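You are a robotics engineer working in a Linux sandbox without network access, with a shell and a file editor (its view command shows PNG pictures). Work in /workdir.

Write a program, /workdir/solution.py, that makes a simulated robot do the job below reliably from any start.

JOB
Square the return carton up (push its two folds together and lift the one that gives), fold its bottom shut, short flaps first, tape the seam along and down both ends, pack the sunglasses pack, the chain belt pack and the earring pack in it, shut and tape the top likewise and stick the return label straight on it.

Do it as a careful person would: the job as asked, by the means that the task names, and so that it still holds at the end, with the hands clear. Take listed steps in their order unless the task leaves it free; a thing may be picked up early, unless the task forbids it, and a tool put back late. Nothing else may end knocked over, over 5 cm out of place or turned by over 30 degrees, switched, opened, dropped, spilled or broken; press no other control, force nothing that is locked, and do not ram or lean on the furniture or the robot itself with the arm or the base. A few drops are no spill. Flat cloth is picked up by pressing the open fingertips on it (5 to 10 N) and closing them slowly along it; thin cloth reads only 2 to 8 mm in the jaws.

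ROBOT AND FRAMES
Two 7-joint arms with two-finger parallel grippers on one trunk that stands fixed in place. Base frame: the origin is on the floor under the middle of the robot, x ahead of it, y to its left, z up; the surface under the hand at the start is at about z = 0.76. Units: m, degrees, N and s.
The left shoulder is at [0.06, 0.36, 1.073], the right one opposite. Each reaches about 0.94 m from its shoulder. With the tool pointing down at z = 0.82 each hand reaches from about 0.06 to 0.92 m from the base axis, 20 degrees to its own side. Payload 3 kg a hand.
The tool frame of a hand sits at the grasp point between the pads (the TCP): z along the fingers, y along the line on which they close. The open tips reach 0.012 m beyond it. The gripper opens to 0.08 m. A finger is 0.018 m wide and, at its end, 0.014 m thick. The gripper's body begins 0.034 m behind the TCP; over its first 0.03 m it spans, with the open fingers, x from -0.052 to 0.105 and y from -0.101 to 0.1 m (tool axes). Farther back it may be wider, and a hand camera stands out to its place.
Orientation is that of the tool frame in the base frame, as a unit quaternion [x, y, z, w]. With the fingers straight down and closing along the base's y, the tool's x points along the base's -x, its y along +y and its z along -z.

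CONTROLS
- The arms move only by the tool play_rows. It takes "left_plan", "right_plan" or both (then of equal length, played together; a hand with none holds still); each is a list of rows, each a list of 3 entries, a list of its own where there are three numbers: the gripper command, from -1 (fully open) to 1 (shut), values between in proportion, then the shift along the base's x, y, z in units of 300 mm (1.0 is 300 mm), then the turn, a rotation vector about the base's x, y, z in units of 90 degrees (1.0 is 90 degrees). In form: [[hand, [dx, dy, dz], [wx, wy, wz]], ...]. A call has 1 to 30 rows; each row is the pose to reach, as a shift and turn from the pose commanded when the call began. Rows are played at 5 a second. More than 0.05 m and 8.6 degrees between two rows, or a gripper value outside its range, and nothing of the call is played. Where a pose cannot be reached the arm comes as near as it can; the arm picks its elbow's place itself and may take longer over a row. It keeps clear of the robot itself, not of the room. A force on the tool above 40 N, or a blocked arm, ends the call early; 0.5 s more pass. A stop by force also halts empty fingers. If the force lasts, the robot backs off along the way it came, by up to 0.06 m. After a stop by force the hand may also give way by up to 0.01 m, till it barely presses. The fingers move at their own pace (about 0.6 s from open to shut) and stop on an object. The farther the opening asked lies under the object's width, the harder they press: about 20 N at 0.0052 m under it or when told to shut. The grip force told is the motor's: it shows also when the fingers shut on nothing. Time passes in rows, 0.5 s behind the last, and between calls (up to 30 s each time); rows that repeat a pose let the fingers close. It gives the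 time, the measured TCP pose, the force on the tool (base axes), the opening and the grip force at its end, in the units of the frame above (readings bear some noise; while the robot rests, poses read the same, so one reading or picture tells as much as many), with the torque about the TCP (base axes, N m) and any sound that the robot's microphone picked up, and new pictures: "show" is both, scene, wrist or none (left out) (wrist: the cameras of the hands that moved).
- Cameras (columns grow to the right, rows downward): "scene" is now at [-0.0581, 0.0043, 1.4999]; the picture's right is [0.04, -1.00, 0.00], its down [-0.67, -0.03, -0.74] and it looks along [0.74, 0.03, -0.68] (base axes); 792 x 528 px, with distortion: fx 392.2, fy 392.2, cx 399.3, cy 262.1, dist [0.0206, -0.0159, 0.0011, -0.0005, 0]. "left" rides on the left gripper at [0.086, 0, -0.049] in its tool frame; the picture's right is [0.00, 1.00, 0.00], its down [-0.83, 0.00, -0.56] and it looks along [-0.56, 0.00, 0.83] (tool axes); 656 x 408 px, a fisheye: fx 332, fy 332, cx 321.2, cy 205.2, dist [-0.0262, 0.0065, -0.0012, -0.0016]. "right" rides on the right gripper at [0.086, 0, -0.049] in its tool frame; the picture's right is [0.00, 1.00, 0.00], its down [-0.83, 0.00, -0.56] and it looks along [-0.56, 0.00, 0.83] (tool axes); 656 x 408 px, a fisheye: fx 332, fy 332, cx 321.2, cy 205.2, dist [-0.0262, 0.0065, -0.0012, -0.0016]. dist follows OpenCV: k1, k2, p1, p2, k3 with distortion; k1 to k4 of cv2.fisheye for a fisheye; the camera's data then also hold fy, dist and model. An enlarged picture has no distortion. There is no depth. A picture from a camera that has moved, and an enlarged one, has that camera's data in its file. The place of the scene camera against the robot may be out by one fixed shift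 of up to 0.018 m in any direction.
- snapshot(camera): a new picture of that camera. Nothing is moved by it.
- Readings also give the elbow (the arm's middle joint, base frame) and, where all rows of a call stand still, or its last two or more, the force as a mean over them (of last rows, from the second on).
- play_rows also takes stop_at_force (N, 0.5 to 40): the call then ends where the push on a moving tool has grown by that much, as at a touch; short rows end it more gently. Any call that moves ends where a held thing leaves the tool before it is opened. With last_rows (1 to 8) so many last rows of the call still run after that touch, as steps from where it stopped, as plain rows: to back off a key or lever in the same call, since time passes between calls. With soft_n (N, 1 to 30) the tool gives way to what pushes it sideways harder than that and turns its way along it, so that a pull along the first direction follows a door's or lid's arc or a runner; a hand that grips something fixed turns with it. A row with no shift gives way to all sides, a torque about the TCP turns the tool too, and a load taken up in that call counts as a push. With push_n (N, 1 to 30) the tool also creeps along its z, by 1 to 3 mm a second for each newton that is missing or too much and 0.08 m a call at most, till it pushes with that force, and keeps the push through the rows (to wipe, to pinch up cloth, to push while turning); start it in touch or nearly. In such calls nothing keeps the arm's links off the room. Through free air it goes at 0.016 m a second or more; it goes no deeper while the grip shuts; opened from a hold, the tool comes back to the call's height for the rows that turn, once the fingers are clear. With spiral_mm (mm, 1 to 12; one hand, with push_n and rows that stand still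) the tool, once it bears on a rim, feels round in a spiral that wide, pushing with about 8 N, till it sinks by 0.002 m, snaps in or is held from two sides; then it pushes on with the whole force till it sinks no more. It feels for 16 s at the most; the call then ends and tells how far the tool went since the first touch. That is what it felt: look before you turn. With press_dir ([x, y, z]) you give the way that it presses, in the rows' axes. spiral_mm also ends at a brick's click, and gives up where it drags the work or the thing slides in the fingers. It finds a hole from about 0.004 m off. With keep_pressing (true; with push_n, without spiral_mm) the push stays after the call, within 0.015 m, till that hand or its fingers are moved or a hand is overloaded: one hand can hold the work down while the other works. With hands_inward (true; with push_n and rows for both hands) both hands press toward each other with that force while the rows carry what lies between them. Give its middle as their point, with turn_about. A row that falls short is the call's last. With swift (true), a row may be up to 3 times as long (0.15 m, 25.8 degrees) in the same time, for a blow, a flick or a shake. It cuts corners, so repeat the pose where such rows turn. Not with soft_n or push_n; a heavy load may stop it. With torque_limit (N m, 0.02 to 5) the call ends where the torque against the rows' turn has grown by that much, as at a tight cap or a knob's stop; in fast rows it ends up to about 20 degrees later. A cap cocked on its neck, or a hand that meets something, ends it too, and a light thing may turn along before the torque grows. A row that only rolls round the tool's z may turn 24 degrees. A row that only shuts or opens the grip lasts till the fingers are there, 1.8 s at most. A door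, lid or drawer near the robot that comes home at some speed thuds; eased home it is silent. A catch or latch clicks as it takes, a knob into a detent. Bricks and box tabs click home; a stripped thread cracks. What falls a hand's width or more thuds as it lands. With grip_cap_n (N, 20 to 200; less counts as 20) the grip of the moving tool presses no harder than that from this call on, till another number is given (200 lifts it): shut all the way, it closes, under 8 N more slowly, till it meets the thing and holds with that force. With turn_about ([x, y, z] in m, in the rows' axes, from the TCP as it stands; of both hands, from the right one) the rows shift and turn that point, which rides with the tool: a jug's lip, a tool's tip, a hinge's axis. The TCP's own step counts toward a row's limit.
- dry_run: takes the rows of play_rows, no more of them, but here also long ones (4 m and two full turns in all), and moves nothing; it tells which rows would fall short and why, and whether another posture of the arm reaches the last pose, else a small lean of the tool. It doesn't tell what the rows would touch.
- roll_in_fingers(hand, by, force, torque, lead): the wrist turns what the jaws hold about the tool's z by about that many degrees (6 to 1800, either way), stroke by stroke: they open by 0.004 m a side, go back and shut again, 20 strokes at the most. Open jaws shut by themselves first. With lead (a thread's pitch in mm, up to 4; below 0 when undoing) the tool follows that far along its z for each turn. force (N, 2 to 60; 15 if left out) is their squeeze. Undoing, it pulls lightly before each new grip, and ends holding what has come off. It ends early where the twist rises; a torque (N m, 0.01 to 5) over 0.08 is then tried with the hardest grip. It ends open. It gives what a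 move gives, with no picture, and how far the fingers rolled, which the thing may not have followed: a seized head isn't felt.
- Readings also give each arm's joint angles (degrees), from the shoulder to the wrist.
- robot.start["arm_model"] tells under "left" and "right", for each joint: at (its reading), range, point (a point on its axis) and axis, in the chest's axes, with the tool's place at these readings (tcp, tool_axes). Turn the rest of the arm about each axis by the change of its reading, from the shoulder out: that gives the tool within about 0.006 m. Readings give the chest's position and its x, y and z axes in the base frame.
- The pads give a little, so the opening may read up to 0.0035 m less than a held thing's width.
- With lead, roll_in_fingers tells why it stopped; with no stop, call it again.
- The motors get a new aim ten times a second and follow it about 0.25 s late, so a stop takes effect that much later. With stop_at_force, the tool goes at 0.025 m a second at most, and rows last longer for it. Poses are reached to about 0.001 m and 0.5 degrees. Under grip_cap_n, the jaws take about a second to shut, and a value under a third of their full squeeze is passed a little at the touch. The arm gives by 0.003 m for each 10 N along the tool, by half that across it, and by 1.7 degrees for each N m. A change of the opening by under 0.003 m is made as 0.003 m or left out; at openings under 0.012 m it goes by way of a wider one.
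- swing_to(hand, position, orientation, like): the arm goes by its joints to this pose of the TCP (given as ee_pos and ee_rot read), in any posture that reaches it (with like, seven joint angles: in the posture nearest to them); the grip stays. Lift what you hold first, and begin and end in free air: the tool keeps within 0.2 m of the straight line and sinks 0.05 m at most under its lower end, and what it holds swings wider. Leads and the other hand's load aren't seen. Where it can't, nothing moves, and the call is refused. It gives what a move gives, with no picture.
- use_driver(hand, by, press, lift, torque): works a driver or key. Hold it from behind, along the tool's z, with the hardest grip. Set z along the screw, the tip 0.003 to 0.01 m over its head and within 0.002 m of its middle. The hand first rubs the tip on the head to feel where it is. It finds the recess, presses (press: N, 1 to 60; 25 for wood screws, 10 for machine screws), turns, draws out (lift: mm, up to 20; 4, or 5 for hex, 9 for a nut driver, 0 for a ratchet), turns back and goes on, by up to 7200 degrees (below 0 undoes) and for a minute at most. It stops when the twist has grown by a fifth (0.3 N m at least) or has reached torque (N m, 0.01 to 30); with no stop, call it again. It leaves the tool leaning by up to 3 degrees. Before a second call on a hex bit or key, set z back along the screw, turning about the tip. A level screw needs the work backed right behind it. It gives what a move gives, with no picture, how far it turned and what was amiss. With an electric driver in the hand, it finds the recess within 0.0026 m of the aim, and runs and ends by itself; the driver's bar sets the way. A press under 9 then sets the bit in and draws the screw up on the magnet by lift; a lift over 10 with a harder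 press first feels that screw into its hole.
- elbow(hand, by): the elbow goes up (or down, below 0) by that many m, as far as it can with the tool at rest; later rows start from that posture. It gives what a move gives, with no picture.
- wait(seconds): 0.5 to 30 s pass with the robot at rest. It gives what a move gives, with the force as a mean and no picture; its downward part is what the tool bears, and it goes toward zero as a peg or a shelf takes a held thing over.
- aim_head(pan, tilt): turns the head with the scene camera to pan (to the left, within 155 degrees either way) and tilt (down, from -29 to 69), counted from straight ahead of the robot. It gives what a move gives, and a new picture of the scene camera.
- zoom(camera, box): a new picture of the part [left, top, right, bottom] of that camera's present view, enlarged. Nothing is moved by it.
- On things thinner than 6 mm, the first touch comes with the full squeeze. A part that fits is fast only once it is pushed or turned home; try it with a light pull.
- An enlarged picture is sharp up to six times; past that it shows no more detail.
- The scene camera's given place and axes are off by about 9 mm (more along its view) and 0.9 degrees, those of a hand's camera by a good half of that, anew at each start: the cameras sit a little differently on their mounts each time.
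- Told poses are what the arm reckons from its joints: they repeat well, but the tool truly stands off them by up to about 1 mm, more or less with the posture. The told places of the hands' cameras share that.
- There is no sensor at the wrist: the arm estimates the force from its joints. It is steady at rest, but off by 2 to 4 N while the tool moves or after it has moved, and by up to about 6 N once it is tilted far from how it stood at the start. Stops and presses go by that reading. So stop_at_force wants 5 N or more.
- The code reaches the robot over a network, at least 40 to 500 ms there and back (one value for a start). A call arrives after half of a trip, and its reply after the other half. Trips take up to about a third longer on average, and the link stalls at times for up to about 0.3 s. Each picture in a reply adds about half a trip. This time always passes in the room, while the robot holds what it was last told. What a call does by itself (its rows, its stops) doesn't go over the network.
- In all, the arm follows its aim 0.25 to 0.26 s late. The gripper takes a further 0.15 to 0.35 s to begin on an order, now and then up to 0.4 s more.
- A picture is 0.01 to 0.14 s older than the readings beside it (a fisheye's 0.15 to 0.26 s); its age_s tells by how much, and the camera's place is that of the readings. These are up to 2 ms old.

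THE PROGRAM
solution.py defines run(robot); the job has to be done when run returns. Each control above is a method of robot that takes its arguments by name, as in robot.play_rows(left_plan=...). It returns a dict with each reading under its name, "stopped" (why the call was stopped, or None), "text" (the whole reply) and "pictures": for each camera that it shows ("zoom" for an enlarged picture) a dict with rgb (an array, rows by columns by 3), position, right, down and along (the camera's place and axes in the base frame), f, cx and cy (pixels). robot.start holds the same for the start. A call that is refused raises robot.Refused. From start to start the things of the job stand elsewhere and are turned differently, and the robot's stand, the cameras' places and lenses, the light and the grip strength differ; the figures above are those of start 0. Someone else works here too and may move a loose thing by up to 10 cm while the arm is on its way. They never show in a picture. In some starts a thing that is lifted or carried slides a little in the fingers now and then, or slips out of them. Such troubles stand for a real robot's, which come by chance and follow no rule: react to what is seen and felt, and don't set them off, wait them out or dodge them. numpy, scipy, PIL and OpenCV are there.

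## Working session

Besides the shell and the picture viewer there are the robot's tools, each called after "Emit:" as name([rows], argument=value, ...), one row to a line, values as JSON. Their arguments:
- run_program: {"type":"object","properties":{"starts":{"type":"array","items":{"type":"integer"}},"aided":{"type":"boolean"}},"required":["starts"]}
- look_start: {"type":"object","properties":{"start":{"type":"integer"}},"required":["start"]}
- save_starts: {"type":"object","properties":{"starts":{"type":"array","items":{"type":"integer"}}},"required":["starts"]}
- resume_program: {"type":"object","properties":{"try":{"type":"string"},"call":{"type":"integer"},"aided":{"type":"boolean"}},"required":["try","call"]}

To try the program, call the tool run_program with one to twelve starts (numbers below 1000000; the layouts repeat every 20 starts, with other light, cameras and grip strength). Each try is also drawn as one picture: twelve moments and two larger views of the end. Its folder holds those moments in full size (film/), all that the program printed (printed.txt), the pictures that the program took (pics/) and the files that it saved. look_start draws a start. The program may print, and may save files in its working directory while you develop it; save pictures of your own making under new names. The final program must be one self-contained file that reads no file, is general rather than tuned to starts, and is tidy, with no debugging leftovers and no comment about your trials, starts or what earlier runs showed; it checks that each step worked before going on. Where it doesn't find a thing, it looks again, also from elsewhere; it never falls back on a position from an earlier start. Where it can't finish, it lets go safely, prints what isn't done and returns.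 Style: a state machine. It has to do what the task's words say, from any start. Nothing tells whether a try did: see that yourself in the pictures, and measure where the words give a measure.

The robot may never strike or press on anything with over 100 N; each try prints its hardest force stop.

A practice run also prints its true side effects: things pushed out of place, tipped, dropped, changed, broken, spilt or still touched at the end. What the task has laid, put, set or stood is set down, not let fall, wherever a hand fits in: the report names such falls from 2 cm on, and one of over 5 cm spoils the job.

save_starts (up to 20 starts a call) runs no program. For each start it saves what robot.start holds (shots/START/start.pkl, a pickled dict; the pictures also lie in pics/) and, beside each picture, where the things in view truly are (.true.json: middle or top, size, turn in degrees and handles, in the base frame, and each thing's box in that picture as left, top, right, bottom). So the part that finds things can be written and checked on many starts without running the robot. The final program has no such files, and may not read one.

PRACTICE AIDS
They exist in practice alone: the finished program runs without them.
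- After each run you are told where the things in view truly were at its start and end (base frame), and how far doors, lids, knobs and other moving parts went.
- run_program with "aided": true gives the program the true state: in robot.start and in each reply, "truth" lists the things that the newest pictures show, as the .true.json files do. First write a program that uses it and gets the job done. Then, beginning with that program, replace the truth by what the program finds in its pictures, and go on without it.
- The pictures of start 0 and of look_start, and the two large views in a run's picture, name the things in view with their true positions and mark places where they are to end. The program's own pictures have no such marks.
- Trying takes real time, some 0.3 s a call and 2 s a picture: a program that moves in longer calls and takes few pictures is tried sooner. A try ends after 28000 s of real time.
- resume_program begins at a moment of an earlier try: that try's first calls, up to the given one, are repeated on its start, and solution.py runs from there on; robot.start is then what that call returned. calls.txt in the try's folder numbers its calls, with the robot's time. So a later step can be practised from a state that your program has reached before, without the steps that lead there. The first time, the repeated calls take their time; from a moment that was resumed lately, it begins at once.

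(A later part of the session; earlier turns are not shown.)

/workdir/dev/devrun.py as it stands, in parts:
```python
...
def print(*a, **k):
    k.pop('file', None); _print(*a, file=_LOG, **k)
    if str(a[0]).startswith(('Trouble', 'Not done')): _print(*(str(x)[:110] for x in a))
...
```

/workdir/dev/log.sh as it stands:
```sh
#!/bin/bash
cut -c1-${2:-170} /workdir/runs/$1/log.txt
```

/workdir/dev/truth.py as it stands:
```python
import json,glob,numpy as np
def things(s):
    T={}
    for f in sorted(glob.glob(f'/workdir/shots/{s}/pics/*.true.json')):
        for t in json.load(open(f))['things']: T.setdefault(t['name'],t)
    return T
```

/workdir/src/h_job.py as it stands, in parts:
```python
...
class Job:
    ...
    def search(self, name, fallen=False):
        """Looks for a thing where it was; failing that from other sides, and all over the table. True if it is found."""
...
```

```bash
cd /workdir; grep -n "fold_long" runs/063_start43/log.txt | head; dev/log.sh 063_start43 200 | sed -n '/fold_long/,$p' | head -50
```

```text
23:== fold_long call 68 t=141.4 rt=344
26:   at fold_long:1586>both:1423>move:300
27:Trouble in fold_long: stopped in row 5 (right hand): the force on the tool passed its limit at 52 N (the readings are from after the stop); the commanded pose is now the measured one
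39:== fold_long call 113 t=194.9 rt=461
== fold_long call 68 t=141.4 rt=344
    76 locate carton 0.59 [ 0.483 -0.168] 70 off [ 0. -0.] -0 [ 2 56 57  0  0] err [-0.5 -0.4] -0.0 LW=87 Lb=56 Rb=57
   ! stopped 88 play_rows stopped in row 5 (right hand): the force on the tool passed its limit at 52 N (the readings are from after the stop); the commanded pose is now the me
   at fold_long:1586>both:1423>move:300
Trouble in fold_long: stopped in row 5 (right hand): the force on the tool passed its limit at 52 N (the readings are from after the stop); the commanded pose is now the measured one
== review call 88 t=181.6 rt=419
   ! stopped 90 play_rows stopped in row 1 (right hand): the force on the tool passed its limit at 59 N (the readings are from after the stop); the commanded pose is now the me
   at review:1306>let_go:1298>grip:308>move:300
Trouble in review: stopped in row 1 (right hand): the force on the tool passed its limit at 59 N (the readings are from after the stop); the commanded pose is now the measured one
== review call 90 t=184.6 rt=425
    98 locate carton 0.54 [ 0.49  -0.256] 48 off [  7. -88.] -22 [ 2 88 88 37 33] err [ 1.3 -0.3] 0.3 Bb=33 Fb=38 Lb=88 Rb=88
    101 locate label 0.60 [0.58  0.277] -7 off [ 0. -1.] 0 err [ 1.1 -1.8] 0.1
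    104 locate gun 0.55 [ 0.554 -0.503] 4 off [-0. -0.] 0 
    107 locate sunglasses 0.56 [0.593 0.142] 8 off [-0. -1.] -0 err [-0.7 -1.1] -0.3
    110 locate chain belt 0.58 [0.424 0.123] 28 off [-0. -0.] -0 err [-0.4 -1.3] -0.0
    113 locate earring 0.55 [0.441 0.246] -31 off [-0. -0.] 0 err [-0.7 -0.8] -0.5
== fold_long call 113 t=194.9 rt=461
== align call 113 t=194.9 rt=461
   at align:1480>carry:1457>approach:1197>bring:344
Trouble in align: a pose is out of reach
== review call 113 t=194.9 rt=461
    117 locate carton 0.56 [ 0.49  -0.256] 48 off [ 0. -0.] -0 [ 2 88 88 37 33] err [ 1.4 -0.5] 0.2 Bb=33 Fb=38 Lb=88 Rb=88
    120 locate label 0.62 [0.58  0.277] -7 off [-0. -0.] 0 err [ 1.1 -1.8] 0.1
    123 locate gun 0.55 [ 0.553 -0.503] 4 off [-0. -0.] -0 
    126 locate sunglasses 0.57 [0.593 0.142] 8 off [0. 0.] 0 err [-0.7 -1. ] -0.2
    129 locate chain belt 0.58 [0.424 0.123] 28 off [-0.  0.] 0 err [-0.4 -1.3] -0.0
    132 locate earring 0.54 [0.441 0.246] -31 off [ 0. -0.] 0 err [-0.7 -0.8] -0.5
== align call 132 t=202.6 rt=484
   at align:1480>carry:1457>approach:1197>bring:344
Trouble in align: a pose is out of reach
== review call 132 t=202.6 rt=484
    136 locate carton 0.55 [ 0.49  -0.256] 48 off [-0.  0.] 0 [ 2 88 88 37 33] err [ 1.3 -0.4] 0.2 Bb=33 Fb=38 Lb=88 Rb=88
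    139 locate label 0.61 [0.58  0.277] -7 off [0. 0.] -0 err [ 1.1 -1.8] 0.1
    142 locate gun 0.55 [ 0.553 -0.503] 4 off [-0.  0.] -0 
    145 locate sunglasses 0.56 [0.593 0.142] 8 off [0. 0.] 0 err [-0.7 -1. ] -0.2
    148 locate chain belt 0.58 [0.424 0.123] 28 off [ 0. -0.] 0 err [-0.4 -1.3] 0.0
    151 locate earring 0.55 [0.441 0.246] -31 off [-0. -0.] -0 err [-0.7 -0.8] -0.5
== align call 151 t=210.3 rt=510
   at align:1480>carry:1457>approach:1197>bring:344
Trouble in align: a pose is out of reach
== review call 151 t=210.3 rt=510
    155 locate carton 0.56 [ 0.491 -0.256] 48 off [ 0. -0.] -0 [ 2 88 88 37 33] err [ 1.4 -0.4] 0.2 Bb=33 Fb=38 Lb=88 Rb=88
    158 locate label 0.62 [0.58  0.277] -7 off [ 0. -0.] 0 err [ 1.1 -1.8] 0.2
    161 locate gun 0.55 [ 0.553 -0.503] 4 off [0. 0.] 0 
    164 locate sunglasses 0.56 [0.593 0.142] 8 off [-0. -0.] -0 err [-0.7 -1. ] -0.3
    167 locate chain belt 0.58 [0.424 0.123] 28 off [-0. -0.] 0 err [-0.4 -1.3] 0.0
    170 locate earring 0.54 [0.441 0.246] -31 off [ 0. -0.] -0 err [-0.6 -0.8] -0.7
== align call 170 t=218.2 rt=536
   at align:1480>carry:1457>approach:1197>bring:344
Trouble in align: a pose is out of reach
```

```bash
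cd /workdir; for r in 43 45 42 44; do n=$(grep -m1 "== fold_long" runs/063_start$r/log.txt | awk '{print $4}'); echo "## $r $n"; grep -m1 -A1 "== fold_long" runs/063_start$r/log.txt | tail -1 | cut -c1-110; awk -v n=$n '$1>n+8 && $1<n+26' runs/063_start$r/joints.txt | cut -c1-260 | grep play_rows; done
```

```text
## 43 68
    76 locate carton 0.59 [ 0.483 -0.168] 70 off [ 0. -0.] -0 [ 2 56 57  0  0] err [-0.5 -0.4] -0.0 LW=87 Lb=5
77 play_rows 156.9 | l [ 0.437 -0.054  1.011] F[-1.9, 2.5, -1.1] o44.9/0 q[-39.2, 34.2, 74.1, 131.4, 70.8, 49.5, -137.1] | r [ 0.53  -0.185  1.011] F[0.7, -1.2, 1.2] o79.9/0 q[110.7, -44.4, -81.5, 128.7, -48.1, 68.6, -105.6] 
78 play_rows 159.1 | l [ 0.437 -0.054  1.011] F[-1.0, 2.9, -1.8] o3.4/39 q[-39.3, 34.2, 74.2, 131.5, 70.8, 49.5, -137.2] | r [ 0.53  -0.185  1.011] F[0.8, -1.1, 1.2] o79.9/0 q[110.7, -44.4, -81.4, 128.7, -48.1, 68.6, -105.6] 
79 play_rows 161.9 | l [ 0.437 -0.053  1.011] F[-1.1, 3.2, -1.7] o3.4/39 q[-39.2, 34.2, 74.1, 131.4, 70.7, 49.6, -137.1] | r [ 0.53  -0.185  0.95 ] F[0.6, -2.4, 4.2] o72.4/0 q[115.4, -44.3, -90.7, 131.5, -52.8, 61.2, -103.6] 
80 play_rows 164.7 | l [ 0.493 -0.073  0.977] F[-2.0, 1.3, -1.0] o3.4/39 q[-21.2, 44.4, 54.9, 113.3, 59.2, 62.3, -73.5] | r [ 0.531 -0.185  0.95 ] F[1.5, -2.2, 3.7] o72.8/0 q[115.5, -44.3, -90.8, 131.5, -52.8, 61.1, -103.6] 
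81 play_rows 166.4 | l [ 0.494 -0.074  0.976] F[-1.7, 5.2, -0.5] o3.4/40 q[-21.1, 44.6, 54.9, 113.1, 59.2, 62.4, -73.3] | r [ 0.53  -0.186  1.102] F[0.4, -0.9, -0.4] o79.9/0 q[107.1, -44.1, -71.0, 121.6, -41.8, 79.2, -107.9] 
84 play_rows 174.0 | l [ 0.494 -0.074  0.976] F[-0.8, 1.2, 0.6] o3.4/39 q[-21.1, 44.7, 54.9, 113.1, 59.2, 62.4, -73.3] | r [ 0.502 -0.356  1.011] F[2.8, 0.4, 2.0] o44.9/0 q[61.8, -8.1, -86.5, 146.3, 75.6, 77.5, 36.2] 
85 play_rows 175.4 | l [ 0.494 -0.074  0.976] F[-0.6, 0.5, 0.4] o3.4/39 q[-21.1, 44.7, 54.9, 113.1, 59.2, 62.4, -73.3] | r [ 0.528 -0.283  1.011] F[1.1, 1.0, 2.5] o44.9/0 q[73.1, -4.4, -86.0, 146.0, 87.5, 73.7, 35.5] 
86 play_rows 177.6 | l [ 0.494 -0.074  0.976] F[-0.7, 1.1, 0.6] o3.4/39 q[-21.1, 44.7, 54.9, 113.1, 59.3, 62.4, -73.3] | r [ 0.528 -0.283  1.011] F[0.6, 1.3, 2.6] o3.4/39 q[73.0, -4.6, -85.8, 146.0, 87.5, 73.7, 35.6] 
87 play_rows 180.2 | l [ 0.493 -0.075  0.977] F[-0.7, 0.7, 1.3] o3.4/39 q[-21.0, 44.7, 54.9, 113.1, 59.2, 62.4, -73.3] | r [ 0.472 -0.262  0.977] F[3.7, 1.2, 7.2] o3.4/39 q[63.8, -16.0, -75.8, 159.6, 98.7, 64.1, -39.1] 
88 play_rows 181.6 | l [ 0.502 -0.076  0.965] F[-0.8, -0.8, 1.1] o3.7/39 q[-18.5, 47.0, 52.1, 110.0, 58.7, 64.4, -61.8] | r [ 0.47  -0.261  0.964] F[-2.4, -1.0, 15.9] o3.4/39 q[73.9, -9.7, -86.5, 159.7, 102.2, 71.5, -54.5] 
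90 play_rows 184.6 | l [ 0.503 -0.077  0.974] F[-3.8, 1.3, 1.9] o23.1/0 q[-18.8, 45.6, 52.7, 110.3, 58.7, 64.2, -62.2] | r [ 0.476 -0.262  0.97 ] F[2.0, -1.2, 7.3] o13.9/1 q[70.6, -11.3, -83.1, 159.3, 102.0, 69.8, -53.0] 
92 play_rows 187.1 | l [ 0.503 -0.077  0.974] F[-4.3, 3.3, 2.0] o23.1/0 q[-18.9, 45.7, 52.7, 110.2, 58.7, 64.3, -62.1] | r [ 0.475 -0.263  0.97 ] F[3.0, 0.4, 5.2] o13.9/1 q[71.3, -11.0, -84.1, 159.4, 102.0, 70.8, -53.3] 
93 play_rows 189.5 | l [ 0.525 -0.038  1.096] F[-0.8, 2.3, -2.2] o23.5/0 q[-28.4, 32.8, 58.2, 109.6, 61.4, 74.4, -52.3] | r [ 0.452 -0.302  1.093] F[2.4, 0.1, 2.8] o13.6/0 q[33.5, -42.4, -49.2, 164.1, 82.3, 50.1, -28.2] 
## 45 65
    73 locate carton 0.57 [ 0.527 -0.153] 70 off [-0.  1.] -0 [ 2 56 57  0  0] err [0.  1.4] -0.0 LW=87 Lb=56 
74 play_rows 166.8 | l [ 0.48  -0.038  1.011] F[-1.2, -0.1, 1.1] o45.3/0 q[-30.8, 29.0, 61.0, 125.3, 71.6, 58.6, -137.0] | r [ 0.574 -0.17   1.011] F[-0.7, 0.1, 0.7] o80.0/0 q[120.9, -44.5, -89.3, 119.6, -48.1, 69.7, -106.9] 
75 play_rows 168.8 | l [ 0.481 -0.038  1.011] F[-1.6, 0.2, 1.6] o3.4/29 q[-30.7, 29.1, 60.8, 125.1, 71.2, 58.8, -136.8] | r [ 0.574 -0.17   1.011] F[0.5, 1.3, 0.6] o80.0/0 q[120.9, -44.5, -89.3, 119.6, -48.1, 69.7, -106.9] 
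76 play_rows 171.7 | l [ 0.48  -0.038  1.011] F[-1.6, -0.2, 1.3] o3.4/29 q[-30.6, 29.2, 60.7, 125.0, 70.9, 59.0, -136.6] | r [ 0.574 -0.17   0.951] F[0.0, 1.4, 4.8] o72.2/0 q[124.7, -46.3, -97.0, 122.4, -53.1, 63.2, -104.7] 
77 play_rows 174.6 | l [ 0.538 -0.06   0.976] F[-6.1, -0.2, 2.3] o3.4/29 q[-15.4, 44.7, 46.2, 104.7, 58.8, 69.8, -71.2] | r [ 0.575 -0.171  0.951] F[1.2, 1.6, 4.2] o72.5/0 q[124.7, -46.4, -97.1, 122.3, -53.2, 63.1, -104.7] 
78 play_rows 176.4 | l [ 0.538 -0.059  0.977] F[-3.1, -1.3, 3.8] o3.4/29 q[-15.6, 44.6, 46.3, 104.9, 59.1, 69.6, -71.6] | r [ 0.573 -0.17   1.102] F[-0.8, 0.7, -0.4] o78.7/0 q[117.3, -42.1, -79.9, 112.9, -41.9, 79.2, -110.0] 
83 play_rows 187.7 | l [ 0.538 -0.059  0.977] F[-3.1, 0.8, 2.7] o3.4/30 q[-15.6, 44.6, 46.3, 105.0, 59.1, 69.6, -71.7] | r [ 0.546 -0.34   1.01 ] F[3.0, 0.7, -0.5] o44.6/0 q[86.7, -15.6, -105.5, 140.4, 75.6, 69.2, 38.6] 
84 play_rows 189.2 | l [ 0.538 -0.059  0.977] F[-3.5, 0.1, 3.3] o3.4/29 q[-15.6, 44.6, 46.3, 105.0, 59.1, 69.6, -71.7] | r [ 0.573 -0.267  1.01 ] F[3.1, 0.6, 0.2] o44.6/0 q[97.6, -19.8, -104.4, 138.9, 82.6, 59.1, 37.7] 
85 play_rows 191.5 | l [ 0.538 -0.06   0.977] F[-3.3, -0.1, 2.8] o3.4/29 q[-15.6, 44.6, 46.3, 105.0, 59.2, 69.5, -71.7] | r [ 0.573 -0.267  1.011] F[2.6, 1.0, 0.2] o3.4/29 q[97.5, -19.7, -104.4, 138.9, 82.7, 59.1, 37.8] 
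86 play_rows 194.2 | l [ 0.538 -0.06   0.977] F[-2.6, -0.8, 2.3] o3.4/30 q[-15.5, 44.6, 46.3, 104.9, 59.1, 69.5, -71.7] | r [ 0.516 -0.246  0.977] F[4.8, 3.5, 4.6] o3.4/29 q[89.7, -15.3, -96.9, 152.2, 102.2, 62.9, -38.9] 
87 play_rows 195.8 | l [ 0.546 -0.061  0.965] F[-3.5, -2.1, 3.9] o3.7/29 q[-13.3, 47.7, 43.9, 101.3, 58.5, 72.1, -58.4] | r [ 0.514 -0.244  0.965] F[2.1, 0.6, 3.1] o3.7/29 q[94.9, -19.0, -102.7, 152.5, 103.3, 61.9, -55.7] 
89 play_rows 203.2 | l [ 0.545 -0.061  0.972] F[-5.0, 4.0, 20.8] o20.5/0 q[-13.4, 46.6, 44.1, 101.6, 58.7, 72.2, -57.7] | r [ 0.516 -0.245  0.972] F[5.4, -1.3, 37.1] o18.0/0 q[93.3, -17.0, -100.6, 152.3, 103.8, 62.4, -54.9] 
90 play_rows 205.7 | l [ 0.568 -0.022  1.086] F[-3.1, -0.7, -0.2] o23.9/0 q[-20.5, 36.1, 47.3, 100.7, 60.8, 80.8, -48.7] | r [ 0.49  -0.284  1.088] F[3.7, 1.4, -3.0] o23.6/0 q[44.1, -34.7, -53.8, 157.8, 89.1, 50.2, -34.0] 
## 42 44
    51 locate carton 0.60 [ 0.588 -0.149] 69 off [ 1. -0.] -0 [ 2 56 56  0  1] err [1.4 0.5] 0.2 LW=88 Lb=56 R
53 play_rows 136.4 | l [ 0.697 -0.092  1.011] F[1.6, -0.3, 1.0] o3.4/40 q[-11.6, 68.9, 59.8, 69.5, 30.4, 62.1, -105.3] | r [ 0.541 -0.132  1.012] F[0.9, -1.5, -0.3] o79.9/0 q[8.2, 1.3, 17.2, 126.1, -0.3, 52.7, 46.2] 
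54 play_rows 139.4 | l [ 0.698 -0.092  1.011] F[2.2, 0.3, -0.7] o3.4/39 q[-11.6, 68.9, 59.8, 69.3, 30.3, 62.2, -105.5] | r [ 0.541 -0.132  0.952] F[-1.7, 0.4, 5.0] o71.3/0 q[8.6, 6.8, 16.9, 129.3, -2.8, 44.2, 47.8] 
55 play_rows 142.5 | l [ 0.642 -0.071  0.977] F[5.1, -0.2, 2.5] o3.4/39 q[-29.9, 77.1, 74.5, 98.0, 24.8, 38.4, -171.2] | r [ 0.541 -0.132  0.952] F[-1.1, -1.0, 4.1] o71.5/0 q[8.5, 6.9, 16.9, 129.4, -2.8, 44.1, 47.7] 
56 play_rows 144.5 | l [ 0.641 -0.071  0.977] F[1.5, -1.8, 1.3] o3.4/39 q[-29.8, 77.1, 74.4, 97.7, 24.7, 38.8, -171.1] | r [ 0.541 -0.133  1.102] F[0.6, -0.2, -1.3] o78.5/0 q[8.3, -4.1, 16.6, 118.5, 1.4, 65.4, 44.9] 
60 play_rows 154.2 | l [ 0.641 -0.071  0.977] F[1.9, -2.0, 0.9] o3.4/39 q[-29.8, 77.1, 74.4, 97.7, 24.7, 38.8, -171.0] | r [ 0.451 -0.279  1.011] F[1.9, -4.2, -1.2] o44.4/0 q[-4.2, -12.6, -11.6, 159.7, 87.4, 76.3, -147.2] 
61 play_rows 155.9 | l [ 0.641 -0.072  0.977] F[2.9, -3.5, 0.5] o3.4/39 q[-29.7, 77.1, 74.4, 97.7, 24.7, 38.8, -171.0] | r [ 0.479 -0.206  1.011] F[1.2, -2.9, -0.3] o44.4/0 q[3.0, -9.6, -4.3, 156.6, 100.6, 70.1, -147.8] 
62 play_rows 158.3 | l [ 0.642 -0.071  0.977] F[2.9, -2.8, 0.8] o3.4/38 q[-29.8, 77.1, 74.5, 97.8, 24.7, 38.7, -171.0] | r [ 0.478 -0.206  1.011] F[0.7, -2.8, -0.3] o3.4/39 q[3.0, -9.7, -4.3, 156.7, 100.6, 70.1, -147.7] 
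63 play_rows 161.2 | l [ 0.642 -0.07   0.977] F[3.8, 0.1, 1.3] o3.4/39 q[-29.9, 77.1, 74.5, 97.9, 24.7, 38.5, -171.1] | r [ 0.535 -0.228  0.977] F[1.0, -4.0, -0.4] o3.4/39 q[-0.6, 10.7, -7.5, 140.5, 91.3, 84.9, -90.6] 
64 play_rows 164.4 | l [ 0.66  -0.078  0.999] F[0.0, 0.9, -1.6] o3.4/39 q[-24.4, 70.4, 69.9, 90.1, 28.1, 46.2, -144.1] | r [ 0.517 -0.221  0.999] F[2.9, -2.2, -1.1] o3.4/39 q[0.7, 1.6, -6.3, 146.7, 93.6, 78.1, -112.4] 
65 play_rows 166.4 | l [ 0.66  -0.078  0.999] F[-0.5, -0.7, -2.3] o30.2/0 q[-24.4, 70.5, 69.9, 90.1, 28.1, 46.1, -144.1] | r [ 0.516 -0.22   0.999] F[3.4, -2.2, -2.0] o30.2/0 q[0.7, 1.6, -6.3, 146.8, 93.6, 78.0, -112.5] 
66 play_rows 169.0 | l [ 0.694 -0.079  1.017] F[0.7, -0.5, -1.2] o0.0/28 q[-19.5, 70.4, 67.6, 79.5, 26.6, 52.4, -135.2] | r [ 0.483 -0.22   1.017] F[4.1, -3.1, -1.3] o0.0/28 q[0.4, -6.8, -6.1, 153.3, 92.9, 76.3, -115.7] 
67 play_rows 172.7 | l [ 0.638 -0.057  0.964] F[2.3, -2.1, 2.0] o0.0/28 q[-34.2, 87.0, 78.4, 100.6, 17.1, 36.6, -196.3] | r [ 0.539 -0.241  0.964] F[3.0, -2.7, 2.7] o0.0/28 q[-3.2, 16.4, -7.7, 137.6, 90.4, 91.6, -67.7] 
68 play_rows 175.7 | l [ 0.714 -0.004  1.016] F[1.3, -1.1, -1.3] o0.0/28 q[-27.2, 70.7, 68.2, 80.8, 24.8, 57.9, -140.6] | r [ 0.462 -0.294  1.016] F[2.7, -4.1, -2.5] o0.0/28 q[-6.8, -6.7, -12.6, 153.6, 80.9, 83.9, -111.3] 
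## 44 49
    56 locate carton 0.62 [ 0.551 -0.2  ] 70 off [ 2. -0.] 0 [ 3 56 62 -1  1] err [ 1.8 -0.9] 0.2 LW=87 Lb=56 
58 play_rows 167.1 | l [ 0.658 -0.141  1.012] F[2.1, -0.9, -0.4] o3.5/20 q[-10.2, 66.4, 61.3, 77.0, 33.4, 53.5, -108.0] | r [ 0.504 -0.183  1.012] F[-1.0, -0.1, 0.2] o79.8/0 q[-76.0, 38.0, 103.6, 133.9, -41.8, 63.8, 72.4] 
59 play_rows 170.3 | l [ 0.658 -0.142  1.012] F[2.7, -1.8, -0.3] o3.5/20 q[-10.1, 66.5, 61.3, 76.8, 33.3, 53.6, -108.2] | r [ 0.504 -0.182  0.95 ] F[-2.2, 1.1, 2.5] o72.2/0 q[-69.2, 35.7, 92.3, 136.9, -45.4, 54.9, 73.8] 
60 play_rows 173.6 | l [ 0.603 -0.121  0.978] F[2.7, -2.4, 1.6] o3.5/20 q[-26.7, 78.5, 76.9, 102.6, 26.5, 28.5, -173.0] | r [ 0.504 -0.182  0.95 ] F[-1.8, 0.6, 2.5] o72.2/0 q[-69.2, 35.7, 92.3, 136.9, -45.4, 54.8, 73.7] 
61 play_rows 175.9 | l [ 0.603 -0.122  0.977] F[2.4, -0.7, 3.9] o3.5/20 q[-26.6, 78.5, 76.8, 102.6, 26.5, 28.6, -173.1] | r [ 0.504 -0.184  1.103] F[-1.7, 0.7, -1.0] o79.5/0 q[-80.5, 39.6, 114.5, 126.2, -36.3, 75.9, 70.0] 
64 play_rows 182.8 | l [ 0.603 -0.122  0.977] F[1.9, -3.1, 2.1] o3.5/20 q[-26.6, 78.6, 76.9, 102.6, 26.5, 28.5, -173.1] | r [ 0.416 -0.332  1.011] F[-2.8, 0.6, 1.0] o44.5/0 q[-138.7, 42.2, 109.4, 164.4, 54.8, 52.0, 44.9] 
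65 play_rows 184.7 | l [ 0.603 -0.121  0.977] F[2.4, -2.0, 3.8] o3.5/20 q[-26.7, 78.6, 76.9, 102.6, 26.4, 28.6, -173.1] | r [ 0.442 -0.259  1.011] F[-2.3, -0.4, 2.1] o44.5/0 q[-121.3, 42.3, 109.9, 163.0, 71.4, 40.9, 37.9] 
66 play_rows 187.3 | l [ 0.603 -0.122  0.977] F[2.8, -1.6, 3.2] o3.5/20 q[-26.6, 78.6, 76.9, 102.6, 26.4, 28.5, -173.1] | r [ 0.442 -0.258  1.011] F[-3.2, -0.5, 1.1] o3.5/20 q[-121.4, 42.4, 110.0, 163.1, 71.4, 40.9, 38.1] 
67 play_rows 190.4 | l [ 0.604 -0.121  0.978] F[2.4, -2.0, 2.6] o3.5/20 q[-26.6, 78.4, 76.8, 102.5, 26.4, 28.6, -172.8] | r [ 0.499 -0.279  0.977] F[-3.5, -0.4, 3.9] o3.5/20 q[-92.3, 32.3, 77.2, 145.7, 65.2, 61.4, 94.5] 
68 play_rows 193.9 | l [ 0.622 -0.128  0.999] F[2.9, -1.3, 0.1] o3.5/20 q[-21.3, 69.5, 71.4, 95.0, 31.8, 37.4, -146.4] | r [ 0.48  -0.273  0.998] F[-2.5, -1.4, 1.5] o3.5/20 q[-107.9, 29.7, 94.4, 152.0, 69.1, 57.2, 71.9] 
69 play_rows 196.1 | l [ 0.622 -0.128  0.999] F[2.0, -2.4, -1.3] o30.5/0 q[-21.3, 69.5, 71.4, 95.0, 31.7, 37.5, -146.3] | r [ 0.48  -0.273  0.998] F[-0.6, 1.4, 0.3] o30.5/0 q[-108.0, 29.7, 94.5, 152.1, 69.3, 57.1, 71.8] 
70 play_rows 199.0 | l [ 0.656 -0.127  1.017] F[2.3, -1.1, 0.1] o0.0/14 q[-17.5, 68.9, 69.0, 85.8, 30.0, 43.7, -137.3] | r [ 0.447 -0.273  1.017] F[-1.6, 1.0, 2.6] o0.0/14 q[-123.5, 34.0, 108.4, 158.6, 67.0, 54.7, 70.7] 
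71 play_rows 202.8 | l [ 0.6   -0.108  0.964] F[3.8, -1.3, 4.0] o0.0/14 q[-30.9, 88.7, 80.2, 105.5, 17.8, 26.3, -198.0] | r [ 0.503 -0.294  0.963] F[-2.7, 1.4, 4.6] o0.0/14 q[-85.0, 33.9, 66.8, 142.2, 63.6, 67.4, 117.9] 
72 play_rows 206.0 | l [ 0.674 -0.054  1.016] F[1.5, -3.1, -0.1] o0.0/14 q[-26.6, 68.2, 69.9, 89.9, 28.8, 47.8, -143.3] | r [ 0.427 -0.347  1.016] F[-1.3, 1.5, 1.9] o0.0/14 q[-134.8, 30.7, 105.0, 156.4, 55.6, 67.3, 77.7] 
```

```bash
cd /workdir; dev/log.sh 063_start45 170 | grep -A8 -m1 "== fold_long"; grep -h "^8[6-9] " runs/063_start45/joints.txt | cut -c1-60;  sed -n 298,313p src/h_job.py; cat dev/fake.py | head -80
```

```text
== fold_long call 65 t=150.7 rt=385
    73 locate carton 0.57 [ 0.527 -0.153] 70 off [-0.  1.] -0 [ 2 56 57  0  0] err [0.  1.4] -0.0 LW=87 Lb=56 Rb=57
   ! stopped 87 play_rows stopped in row 5 (right hand): the force on the tool passed its limit at 42 N (the readings are from after the stop); the commanded pose is now 
   at fold_long:1586>both:1423>move:300
Trouble in fold_long: stopped in row 5 (right hand): the force on the tool passed its limit at 42 N (the readings are from after the stop); the commanded pose is now the 
== review call 87 t=195.8 rt=461
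    95 locate carton 0.58 [ 0.525 -0.174] 56 off [ -2. -21.] -14 [ 2 88 88 38 32] err [0.8 0.2] -0.6 Bb=32 Fb=38 Rb=88
    98 locate label 0.64 [0.645 0.254] 8 off [-1. -1.] -0 err [0.9 1.2] 0.0
    101 locate gun 0.51 [ 0.61  -0.504] 7 off [-0. -0.] 0 
86 play_rows 194.2 | l [ 0.538 -0.06   0.977] F[-2.6, -0.8, 
87 play_rows 195.8 | l [ 0.546 -0.061  0.965] F[-3.5, -2.1, 
88 wait 196.9 | l [ 0.546 -0.061  0.965] F[-1.7, -0.3, 1.1] 
89 play_rows 203.2 | l [ 0.545 -0.061  0.972] F[-5.0, 4.0, 2
        self.arms.move(**{h: way[h][part] for h in SIDES}, **options)

    def square(self):
        """Pushes the folds together, lifts the carton as it opens, bends it past square and stands it bottom up."""
        arms, flat = self.arms, self.at["flat carton"]
        stand, goal = placed(*self.place, -95), placed(*self.place, -68)

        def ways():
            choices = [{h: [squaring_way(h, self.at["flat carton"], stand, pitch * (h == "left"))
                            + [standing_fold(h, stand, 130, 0.135), standing_fold(h, goal, 90, 0.13)]] for h in SIDES}
                       for pitch in (0, -12, 12)]
            return max(choices, key=lambda choice: min(20, arms.plan(**choice)[0]))

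        way = self.approach("flat carton", ways)
        if not self.at["flat carton"].near(flat, 0.015, 6):
            return "make_room"
"""kinematic dry run of the whole job on a layout"""
import sys,pickle,os,time
sys.path.insert(0,'/workdir/dev')
from truth import things
os.chdir('/tmp')
exec(compile(''.join(open('/workdir/src/'+f).read() for f in sorted(os.listdir('/workdir/src'))),'/tmp/all.py','exec'))
LOW=int(os.environ.get('LOW',12))
class Fake:
    class Refused(Exception): pass
    def __init__(s,n):
        s.start=pickle.load(open(f'/workdir/shots/{n}/start.pkl','rb')); s.r=dict(s.start); s.r['text']=''
        s.C={h:Chain(s.start['arm_model'][h],np.array([0,0,1.073])) for h in SIDES}
        s.q={h:np.radians(s.start[h+'_joint angles']) for h in SIDES}; s.t=0; s.low=(99,''); s.n=0; s.cmd={}
        s.out()
        for h in SIDES: s.cmd[h]=s.pose(h)
        s.start={**s.start,**s.r}
    def pose(s,h):
        p,R=s.C[h].forward(s.q[h][None])[:2]; return Pose(p[0],R[0])
    def out(s):
        s.r=dict(s.r); s.n+=1
        for h in SIDES:
            P=s.pose(h); s.r[h+'_ee_pos']=P.p; s.r[h+'_ee_rot']=Rot.from_matrix(P.R).as_quat(); s.r[h+'_joint angles']=np.degrees(s.q[h]); s.r[h+'_gripper_force']=20
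        s.r['time']=s.t
        return s.r
    def check(s):
        for h in SIDES:
            c=s.C[h].comfort(s.q[h][None])[0]; s.low=min(s.low,(c.min(),h[0]+'J64stb'[c.argmin()]))
        b=[s.C[h].balls(s.q[h][None]) for h in SIDES]
        s.low=min(s.low,(500*s.C['left'].room(*b,slice(2,None),slice(2,None))[0]-5,'arms'))
    def wait(s,seconds): return s.out()
    def play_rows(s,left_plan=None,right_plan=None,**k):
        plans={h:p for h,p in zip(SIDES,(left_plan,right_plan)) if p}; c0=dict(s.cmd)
        for i in range(len(next(iter(plans.values())))):
            for h,p in plans.items():
                s.cmd[h]=Pose(c0[h].p+0.3*np.array(p[i][1]),Rot.from_rotvec(np.array(p[i][2])*math.pi/2).as_matrix()@c0[h].R)
                s.q[h]=s.C[h].solve(s.q[h][None],s.cmd[h],3)[0][0]
            s.check(); s.t+=0.2
        s.t+=0.9
        return s.out()
    def swing_to(s,hand,position,orientation,like):
        s.t+=1.5+np.abs(np.radians(like)-s.q[hand]).max()/0.9
        s.q[hand]=np.radians(like); s.cmd[hand]=s.pose(hand); return s.out()
class Sh:
    def __init__(s,pose): s.pose=pose
class Eyes:
    def __init__(s,arms): s.T=things(N%20); s.at={}; s.sizes=dict(PACKS); s.rim=RIM['bottom']; s.skew=0; s.angles=np.zeros(4); s.strips=0; s.rng=np.random.default_rng(N); s.moved=set(); s.arms=arms
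    def glance(s,*h): return []
    def take(s,*a): return []
    def calibrate(s,v): pass
    def accept(s,name,shape): s.at[name]=shape.pose
    def look(s,name,flaps=()):
        if N>=20 and name not in s.moved and s.rng.random()<.3:
            s.moved.add(name); s.at[name]=s.at[name].shifted(heading(s.rng.uniform(0,360))*s.rng.uniform(.03,float(os.environ.get('MOVE',.06))))
        return 1
    def locate(s,*a): return 1
    def nearby(s,*a): return (s.rim<.15,None)
    def in_hand(s): s.strips+=1; return True
    def taped(s,spots,v): return np.array([1]*5+[s.strips%2==0]*2,bool)
    def inside(s,name,v): return JOB.slot
    def paper(s,*a): return np.zeros(3)
    def anywhere(s,name,*a):
        if name=='flat carton': c=s.T['return carton']; b=placed(*(np.array(c['centre'])+0.08*heading(c['yaw']))[:2],c['yaw'])
        elif name=='gun': g=s.T.get('blue tape gun') or dict(centre=s.at['flat carton'].p+[0.06,-0.31,0],yaw=12); b=placed(*g['centre'][:2],g['yaw'],TABLE+GUN_HEIGHT)
        elif name=='label': p=s.T['return label']; b=placed(*p['centre'][:2],p['yaw']+90,TABLE+FEEDER)
        else: p=s.T[name+' pack']; b=placed(*p['centre'][:2],p['yaw']+90)
        return 1,Sh(b)
_route=Arms.route; _unload=Job.unload
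def unload(self,h):
    if 'carton' in self.at: self.slot=int(round((self.box.inv()*self.arms.aim[h].p)[0]/.07))
    _unload(self,h)
Job.unload=unload
def one(n):
    global N,JOB; N=n; R=Fake(n%20); job=JOB=Job(R); state='survey'; o=[]; misses=[]; seq=[]
    def route(self,h,posture):
        r=_route(self,h,posture); misses.append(r[0]); return r
    Arms.route=route; t0=time.time()
    while state and len(seq)<80:
        R.low=(99,''); s0=state; misses.clear(); seq.append(state)
        try: state=getattr(job,state)()
        except Trouble as e:
```

```bash
cd /workdir; python3 - <<'E'
import re,glob
for d in sorted(glob.glob('runs/06[23]_*')):
    st=''
    for l in open(d+'/log.txt'):
        if l.startswith('=='): prev=st; st=l.split()[1]
        o=re.search(r'(\d+) locate (.*?) (0\.\d\d) .*off \[ *(\S+) +(\S+?) *\] (\S+)',l)
        if o and (max(abs(float(o[4])),abs(float(o[5])))>18 or abs(float(o[6]))>14) and 'NO' not in l: print(d[5:],prev,'>',st,o[1],o[2],o[3],o[4],o[5],o[6])
E
```

```text
062_start28 square > check_square 49 carton 0.50 -23. -9. -8
062_start28 stick > check_label 680 carton 0.46 -32. 100. -2
062_start40 spread > pack 284 sunglasses 0.47 -61. -33. -30
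063_start41 review > pack 320 sunglasses 0.48 -13. -1. -27
063_start41 review > review 491 earring 0.51 -3. 13. -30
063_start42 run_gun > review 113 carton 0.57 -8. 20. -1
063_start42 check_gun > fetch_gun 150 gun 0.50 16. 13. 15
063_start42 review > pack 545 sunglasses 0.53 -5. 16. -15
063_start42 pack > pack 571 carton 0.52 -21. -45. 4
063_start42 stick > check_label 948 carton 0.55 -32. 97. -3
063_start43 review > review 98 carton 0.54 7. -88. -22
063_start44 stick > check_label 556 carton 0.53 -34. 98. -2
063_start45 fold_long > review 95 carton 0.58 -2. -21. -14
```

```bash
cd /workdir; for r in 062_start21 062_start28 062_start40 063_start42 063_start44 063_start46 063_start55; do n=$(grep -m1 "== check_label" runs/$r/log.txt | awk '{print $4}'); echo "## $r $n"; awk -v n=$n '$1>n-7 && $1<=n' runs/$r/joints.txt | sed 's/| l .*| r//; s/q\[[^]]*\]//' | cut -c1-200; grep "paper" runs/$r/log.txt; done; grep -n -i "label" runs/063_start46/*.txt | grep -v "^runs/063_start46/log" | cut -c1-300 | head
```

```text
## 062_start21 631
625 play_rows 1264.3  [ 0.571 -0.176  0.899] F[1.2, -2.9, 0.6] o22.0/0  
626 play_rows 1266.2  [ 0.572 -0.176  0.879] F[-0.1, -1.1, 8.2] o22.0/0  
627 play_rows 1267.9  [ 0.572 -0.176  0.879] F[-0.1, -1.0, 8.1] o22.0/0  
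628 play_rows 1270.2  [ 0.572 -0.176  0.879] F[0.2, -0.9, 8.4] o22.0/0  
629 play_rows 1271.7  [ 0.572 -0.176  0.879] F[0.4, -1.0, 6.5] o22.0/0  
630 play_rows 1277.7  [ 0.565 -0.157  0.879] F[0.2, 0.7, 10.2] o45.8/0  
631 play_rows 1283.9  [ 0.542 -0.094  0.939] F[0.1, 0.9, -0.2] o0.0/28  
    643 paper None 0.29 [ 0.001 -0.    -0.019]
    660 paper None 0.28 [ 0.001 -0.     0.131]
    677 paper None 0.29 [ 0.001 -0.    -0.092]
    694 paper None 0.28 [ 0.001 -0.001 -0.041]
    711 paper None 0.28 [ 0.001 -0.     0.034]
    728 paper None 0.29 [ 0.001 -0.     0.059]
    745 paper None 0.28 [ 0.001 -0.    -0.074]
    762 paper None 0.28 [ 0.001 -0.     0.172]
    779 paper None 0.28 [ 0.001 -0.     0.108]
    796 paper None 0.28 [ 0.001 -0.     0.147]
## 062_start28 670
664 play_rows 1100.6  [ 0.505 -0.324  0.898] F[2.1, -0.7, -2.9] o22.1/0  
665 play_rows 1102.1  [ 0.506 -0.325  0.88 ] F[0.4, 1.2, 11.2] o22.1/0  
666 play_rows 1103.5  [ 0.506 -0.325  0.88 ] F[0.5, 1.0, 11.2] o22.1/0  
667 play_rows 1105.4  [ 0.506 -0.325  0.88 ] F[-0.2, 1.1, 10.4] o22.1/0  
668 play_rows 1106.6  [ 0.506 -0.325  0.88 ] F[-0.7, -0.2, 9.5] o22.1/0  
669 play_rows 1112.2  [ 0.5   -0.306  0.88 ] F[-0.7, -0.4, 9.9] o45.9/0  
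670 play_rows 1117.9  [ 0.477 -0.242  0.938] F[-0.1, 0.1, -2.9] o0.0/19  
    681 paper None 0.28 [ 1.000e-03  1.000e-03 -1.147e+00]
    697 paper None 0.28 [ 0.     0.001 -0.436]
    713 paper None 0.26 [ 0.     0.001 -0.813]
    729 paper None 0.29 [-0.002  0.001 -0.897]
    745 paper None 0.29 [ 0.     0.001 -0.43 ]
    761 paper None 0.28 [ 1.000e-03  0.000e+00 -1.039e+00]
    777 paper None 0.27 [ 0.001  0.001 -0.708]
    793 paper None 0.30 [-0.     0.001 -0.466]
    809 paper None 0.29 [ 0.     0.001 -0.498]
    825 paper None 0.28 [ 0.     0.001 -0.909]
## 062_start40 586
580 play_rows 1073.0  [ 0.623 -0.179  0.899] F[-2.0, -1.6, 0.7] o22.0/0  
581 play_rows 1074.7  [ 0.624 -0.179  0.88 ] F[-3.1, -0.2, 10.8] o22.0/0  
582 play_rows 1076.3  [ 0.624 -0.179  0.88 ] F[-3.1, -0.2, 9.4] o22.0/0  
583 play_rows 1078.4  [ 0.624 -0.179  0.88 ] F[-3.0, 0.0, 8.8] o22.0/0  
584 play_rows 1079.7  [ 0.624 -0.179  0.88 ] F[-2.9, -1.3, 8.3] o22.0/0  
585 play_rows 1085.4  [ 0.617 -0.159  0.88 ] F[-1.6, 1.0, 8.5] o46.0/0  
586 play_rows 1091.3  [ 0.592 -0.097  0.939] F[-1.9, -1.2, -0.9] o0.0/23  
    598 paper None 0.26 [0.001 0.    0.287]
    614 paper None 0.25 [0.001 0.    0.254]
    630 paper None 0.25 [0.001 0.    0.295]
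    646 paper None 0.26 [0.001 0.    0.343]
    662 paper None 0.27 [0.001 0.    0.3  ]
    678 paper None 0.25 [0.001 0.    0.35 ]
    694 paper None 0.27 [0.001 0.    0.29 ]
    710 paper None 0.27 [0.001 0.    0.285]
    726 paper None 0.26 [0.001 0.    0.278]
    742 paper None 0.26 [0.001 0.    0.293]
## 063_start42 937
931 play_rows 1791.1  [ 0.583 -0.201  0.899] F[3.1, -1.5, -1.8] o21.6/0  
932 play_rows 1793.0  [ 0.584 -0.202  0.88 ] F[4.0, -1.4, 9.1] o21.6/0  
933 play_rows 1794.6  [ 0.584 -0.202  0.88 ] F[4.1, -1.4, 9.6] o21.6/0  
934 play_rows 1796.8  [ 0.584 -0.202  0.88 ] F[4.5, -1.0, 9.2] o21.6/0  
935 play_rows 1798.4  [ 0.584 -0.201  0.88 ] F[3.9, -2.2, 11.0] o21.6/0  
936 play_rows 1804.3  [ 0.577 -0.182  0.88 ] F[3.9, -4.3, 9.9] o45.6/0  
937 play_rows 1810.4  [ 0.554 -0.119  0.939] F[5.9, -4.2, -4.4] o0.0/30  
    949 paper [-0.0017 -0.0009 -0.433 ] 0.50 [-0.002 -0.001 -0.433]
## 063_start44 544
538 play_rows 1232.1  [ 0.544 -0.259  0.899] F[-0.6, 0.7, 0.2] o22.5/0  
539 play_rows 1234.3  [ 0.545 -0.258  0.88 ] F[-0.1, -0.4, 11.9] o22.5/0  
540 play_rows 1236.1  [ 0.545 -0.259  0.88 ] F[-0.4, 0.0, 11.5] o22.5/0  
541 play_rows 1238.5  [ 0.545 -0.259  0.88 ] F[-0.3, 0.8, 10.9] o22.5/0  
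542 play_rows 1240.2  [ 0.545 -0.259  0.88 ] F[0.7, 0.4, 10.5] o22.5/0  
543 play_rows 1246.2  [ 0.538 -0.24   0.879] F[-1.4, 1.2, 11.6] o46.5/0  
544 play_rows 1252.4  [ 0.514 -0.176  0.939] F[0.3, 1.0, -0.1] o0.0/15  
    557 paper [-0.0011  0.     -0.0544] 0.55 [-0.001  0.    -0.054]
## 063_start46 565
559 play_rows 966.8  [ 0.53  -0.29   0.898] F[-0.7, -1.8, -2.8] o22.2/0  
560 play_rows 968.4  [ 0.532 -0.291  0.879] F[-0.7, -1.5, 8.2] o22.2/0  
561 play_rows 970.5  [ 0.532 -0.291  0.879] F[-0.6, -1.4, 8.2] o22.2/0  
562 play_rows 972.5  [ 0.532 -0.291  0.879] F[-0.5, -1.6, 7.4] o22.2/0  
563 play_rows 973.7  [ 0.532 -0.29   0.879] F[-0.1, -1.0, 6.6] o22.2/0  
564 play_rows 979.3  [ 0.524 -0.271  0.879] F[0.2, -1.1, 7.8] o46.2/0  
565 play_rows 985.1  [ 0.5   -0.208  0.939] F[-0.4, -1.9, -3.8] o0.0/17  
    578 paper [-0.0015  0.0028 -0.4171] 0.45 [-0.001  0.003 -0.417]
## 063_start55 626
620 play_rows 1067.7  [ 0.585 -0.181  0.898] F[3.8, -1.3, -0.1] o21.8/0  
621 play_rows 1069.3  [ 0.586 -0.18   0.879] F[4.1, -0.2, 8.6] o21.8/0  
622 play_rows 1070.7  [ 0.586 -0.18   0.879] F[3.5, -0.3, 8.3] o21.8/0  
623 play_rows 1072.6  [ 0.586 -0.181  0.879] F[2.6, -0.7, 7.9] o21.8/0  
624 play_rows 1073.8  [ 0.586 -0.181  0.879] F[3.0, 1.0, 8.1] o21.8/0  
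625 play_rows 1079.4  [ 0.579 -0.161  0.88 ] F[2.9, 1.5, 9.4] o45.8/0  
626 play_rows 1085.3  [ 0.555 -0.099  0.939] F[4.2, -0.2, -1.9] o0.0/30  
    638 paper [-0.0011 -0.0015 -0.193 ] 0.53 [-0.001 -0.002 -0.193]
```

```bash
cd /workdir; for r in 41 42 49; do echo "## $r"; grep -B3 -A2 "stopped" runs/063_start$r/log.txt | cut -c1-170 | grep -v "^Trouble\|^--" | head -40; done
```

```text
## 41
== spread call 276 t=608.5 rt=1085
== pack call 276 t=608.5 rt=1085
    282 locate sunglasses 0.55 [0.677 0.115] 16 off [-1. -1.] -0 err [-0.   1.7] 0.3
   ! stopped 285 play_rows stopped in row 3 (left hand): the force on the tool passed its limit at 40 N (the readings are from after the stop); the commanded pose is now 
   at pack:1750>shove:1388>move:300
== review call 285 t=629.8 rt=1104
    293 locate carton 0.57 [ 0.592 -0.137] 70 off [1. 1.] -0 [  0 -48 -48 -35 -38] err [1.2 2. ] 0.1 Lt=-48
    355 inside 1 0.54 [ 0.591 -0.139 69.838]
== pack call 355 t=735.2 rt=1259
    361 locate chain belt 0.59 [0.512 0.089] -4 off [-0. -0.] -0 err [0.8 1.7] -0.2
   ! stopped 363 play_rows stopped in row 6 (left hand): the force on the tool passed its limit at 40 N (the readings are from after the stop); the commanded pose is now 
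   at pack:1750>shove:1387>move:300
== review call 363 t=753.4 rt=1274
    370 locate carton 0.56 [ 0.591 -0.139] 70 off [-0.  0.] -0 [  0 -46 -48 -35 -38] err [1.4 1.5] -0.2 Lt=-48
== pack call 394 t=794.2 rt=1348
    400 locate chain belt 0.58 [0.513 0.132] -4 off [1. 0.] 0 err [1.6 1.6] -0.0
    410 locate carton 0.42 [ 0.592 -0.14 ] 70 off [ 0. -1.] 0 [  0 -46 -48 -36 -38] err [0.8 0.8] -0.1 Bt=-37 Ft=-35 LW=90 Lt=-48 Rt=-46
   ! stopped 412 play_rows stopped in row 13 (right hand): the force on the tool changed by as much as was asked; the commanded pose now lies on the row's line, as far al
    417 locate carton 0.54 [ 0.592 -0.139] 70 off [1. 1.] 0 [  0 -46 -48 -36 -40] err [1.4 1.3] 0.0 Bt=-37 Ft=-35 LW=90 Lt=-48 Rt=-46
    418 inside -1 0.54 [ 0.592 -0.139 70.022]
    452 locate earring 0.42 [0.567 0.267] 29 off [1. 1.] 0 err [-0.3  1.3] 0.6
== pack call 452 t=892.8 rt=1495
    459 locate earring 0.40 [0.567 0.266] 27 off [ 0. -1.] -2 err [0.1 0.4] -1.3
   ! stopped 464 swing_to stopped (right hand): the held thing left the tool; the commanded pose is now the measured one
   at pack:1758>approach:1197>bring:347>go:366
== review call 464 t=921.4 rt=1525
    471 locate carton 0.57 [ 0.592 -0.139] 70 off [-0.  0.] 0 [  0 -46 -48 -35 -38] err [1.2 1.6] -0.2 Lt=-48
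## 42
    92 locate carton 0.57 [ 0.602 -0.145] 113 off [-0.  1.] -0 [ 1 88 88 40 39] err [ 0.1 -0.3] -0.4 Bb=39 Fb=39 LW=90 Lb=86 Rb=86
== run_gun call 94 t=223.0 rt=480
    100 locate gun 0.54 [ 0.712 -0.511] 10 off [ 0. -2.] -0 err [-0.7 -0.7] 0.3
   ! stopped 105 play_rows stopped in row 4 (right hand): the held thing left the tool; the commanded pose is now the measured one
   at run_gun:1646>move:300
== review call 105 t=243.6 rt=518
    113 locate carton 0.57 [ 0.594 -0.125] 111 off [-8. 20.] -1 [ 0 88 88 52 53] err [0.7 0.4] 0.5 Fb=52 Rb=87
    342 locate carton 0.54 [ 0.603 -0.144] 110 off [0. 0.] -0 [ 1 88 88 88 88] err [-0.9  0.2] -0.0 Bb=90 Fb=90 LW=90 Lb=90 Rb=90
== run_gun call 344 t=646.0 rt=1121
    351 locate gun 0.56 [ 0.713 -0.508] 10 off [-0. -0.] -0 err [-0.8 -0.5] 0.2
   ! stopped 355 play_rows stopped in row 5 (right hand): the held thing left the tool; the commanded pose is now the measured one
   at run_gun:1646>move:300
== review call 355 t=667.1 rt=1157
    363 locate carton 0.51 [ 0.605 -0.143] 110 off [2. 0.] 0 [ 1 88 88 90 90] err [-0.4 -0.4] 0.4 Bb=90 Lb=90
== spread call 502 t=960.0 rt=1716
== pack call 502 t=960.0 rt=1716
    508 locate sunglasses 0.57 [0.77  0.119] -8 off [ 1. -0.] -0 err [-0.2  0.1] 0.3
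   ! stopped 510 play_rows stopped in row 6 (left hand): the force on the tool passed its limit at 40 N (the readings are from after the stop); the commanded pose is now 
   at pack:1750>shove:1387>move:300
== review call 510 t=977.0 rt=1734
    518 locate carton 0.62 [ 0.6   -0.171] 70 off [0. 0.] -0 [  0 -47 -48 -34 -39] err [-0.3  1.1] 0.4 Lt=-48
    707 locate carton 0.64 [ 0.604 -0.146] 112 off [-0.  0.] -0 [ 0 88 88 41 41] err [-0.6  0.1] 0.6 Bt=41 Ft=41 LW=90 Lt=86 Rt=86
== run_gun call 709 t=1318.1 rt=2231
    717 locate gun 0.55 [ 0.713 -0.509] 10 off [ 1. -1.] -0 err [-0.6 -0.2] -0.1
   ! stopped 721 play_rows stopped in row 5 (right hand): the held thing left the tool; the commanded pose is now the measured one
   at run_gun:1646>move:300
== review call 721 t=1340.5 rt=2273
    729 locate carton 0.62 [ 0.6   -0.137] 112 off [-4.  9.] 0 [ 0 88 88 53 52] err [ 0. -1.] -0.3 
    844 locate gun 0.55 [ 0.713 -0.509] 10 off [-0. -0.] -0 err [-0.6 -0.4] -0.0
    852 locate carton 0.45 [ 0.604 -0.143] 109 off [1. 0.] 0 [ 0 88 88 88 88] err [-0.9  0.3] 0.4 Bt=90 Ft=90 LW=90 Lt=90 Rt=90
    854 in_hand 1 0.33 [ 2.000e-03 -2.000e-03  2.934e+00]
   ! stopped 862 play_rows stopped in row 5 (right hand): the held thing left the tool; the commanded pose is now the measured one
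   at run_gun:1658>set_down:1351>move:300
== review call 862 t=1644.0 rt=2788
    870 locate carton 0.51 [ 0.605 -0.14 ] 109 off [1. 3.] -0 [ 0 88 88 88 73] err [-0.3  0.5] 0.2 
## 49
```

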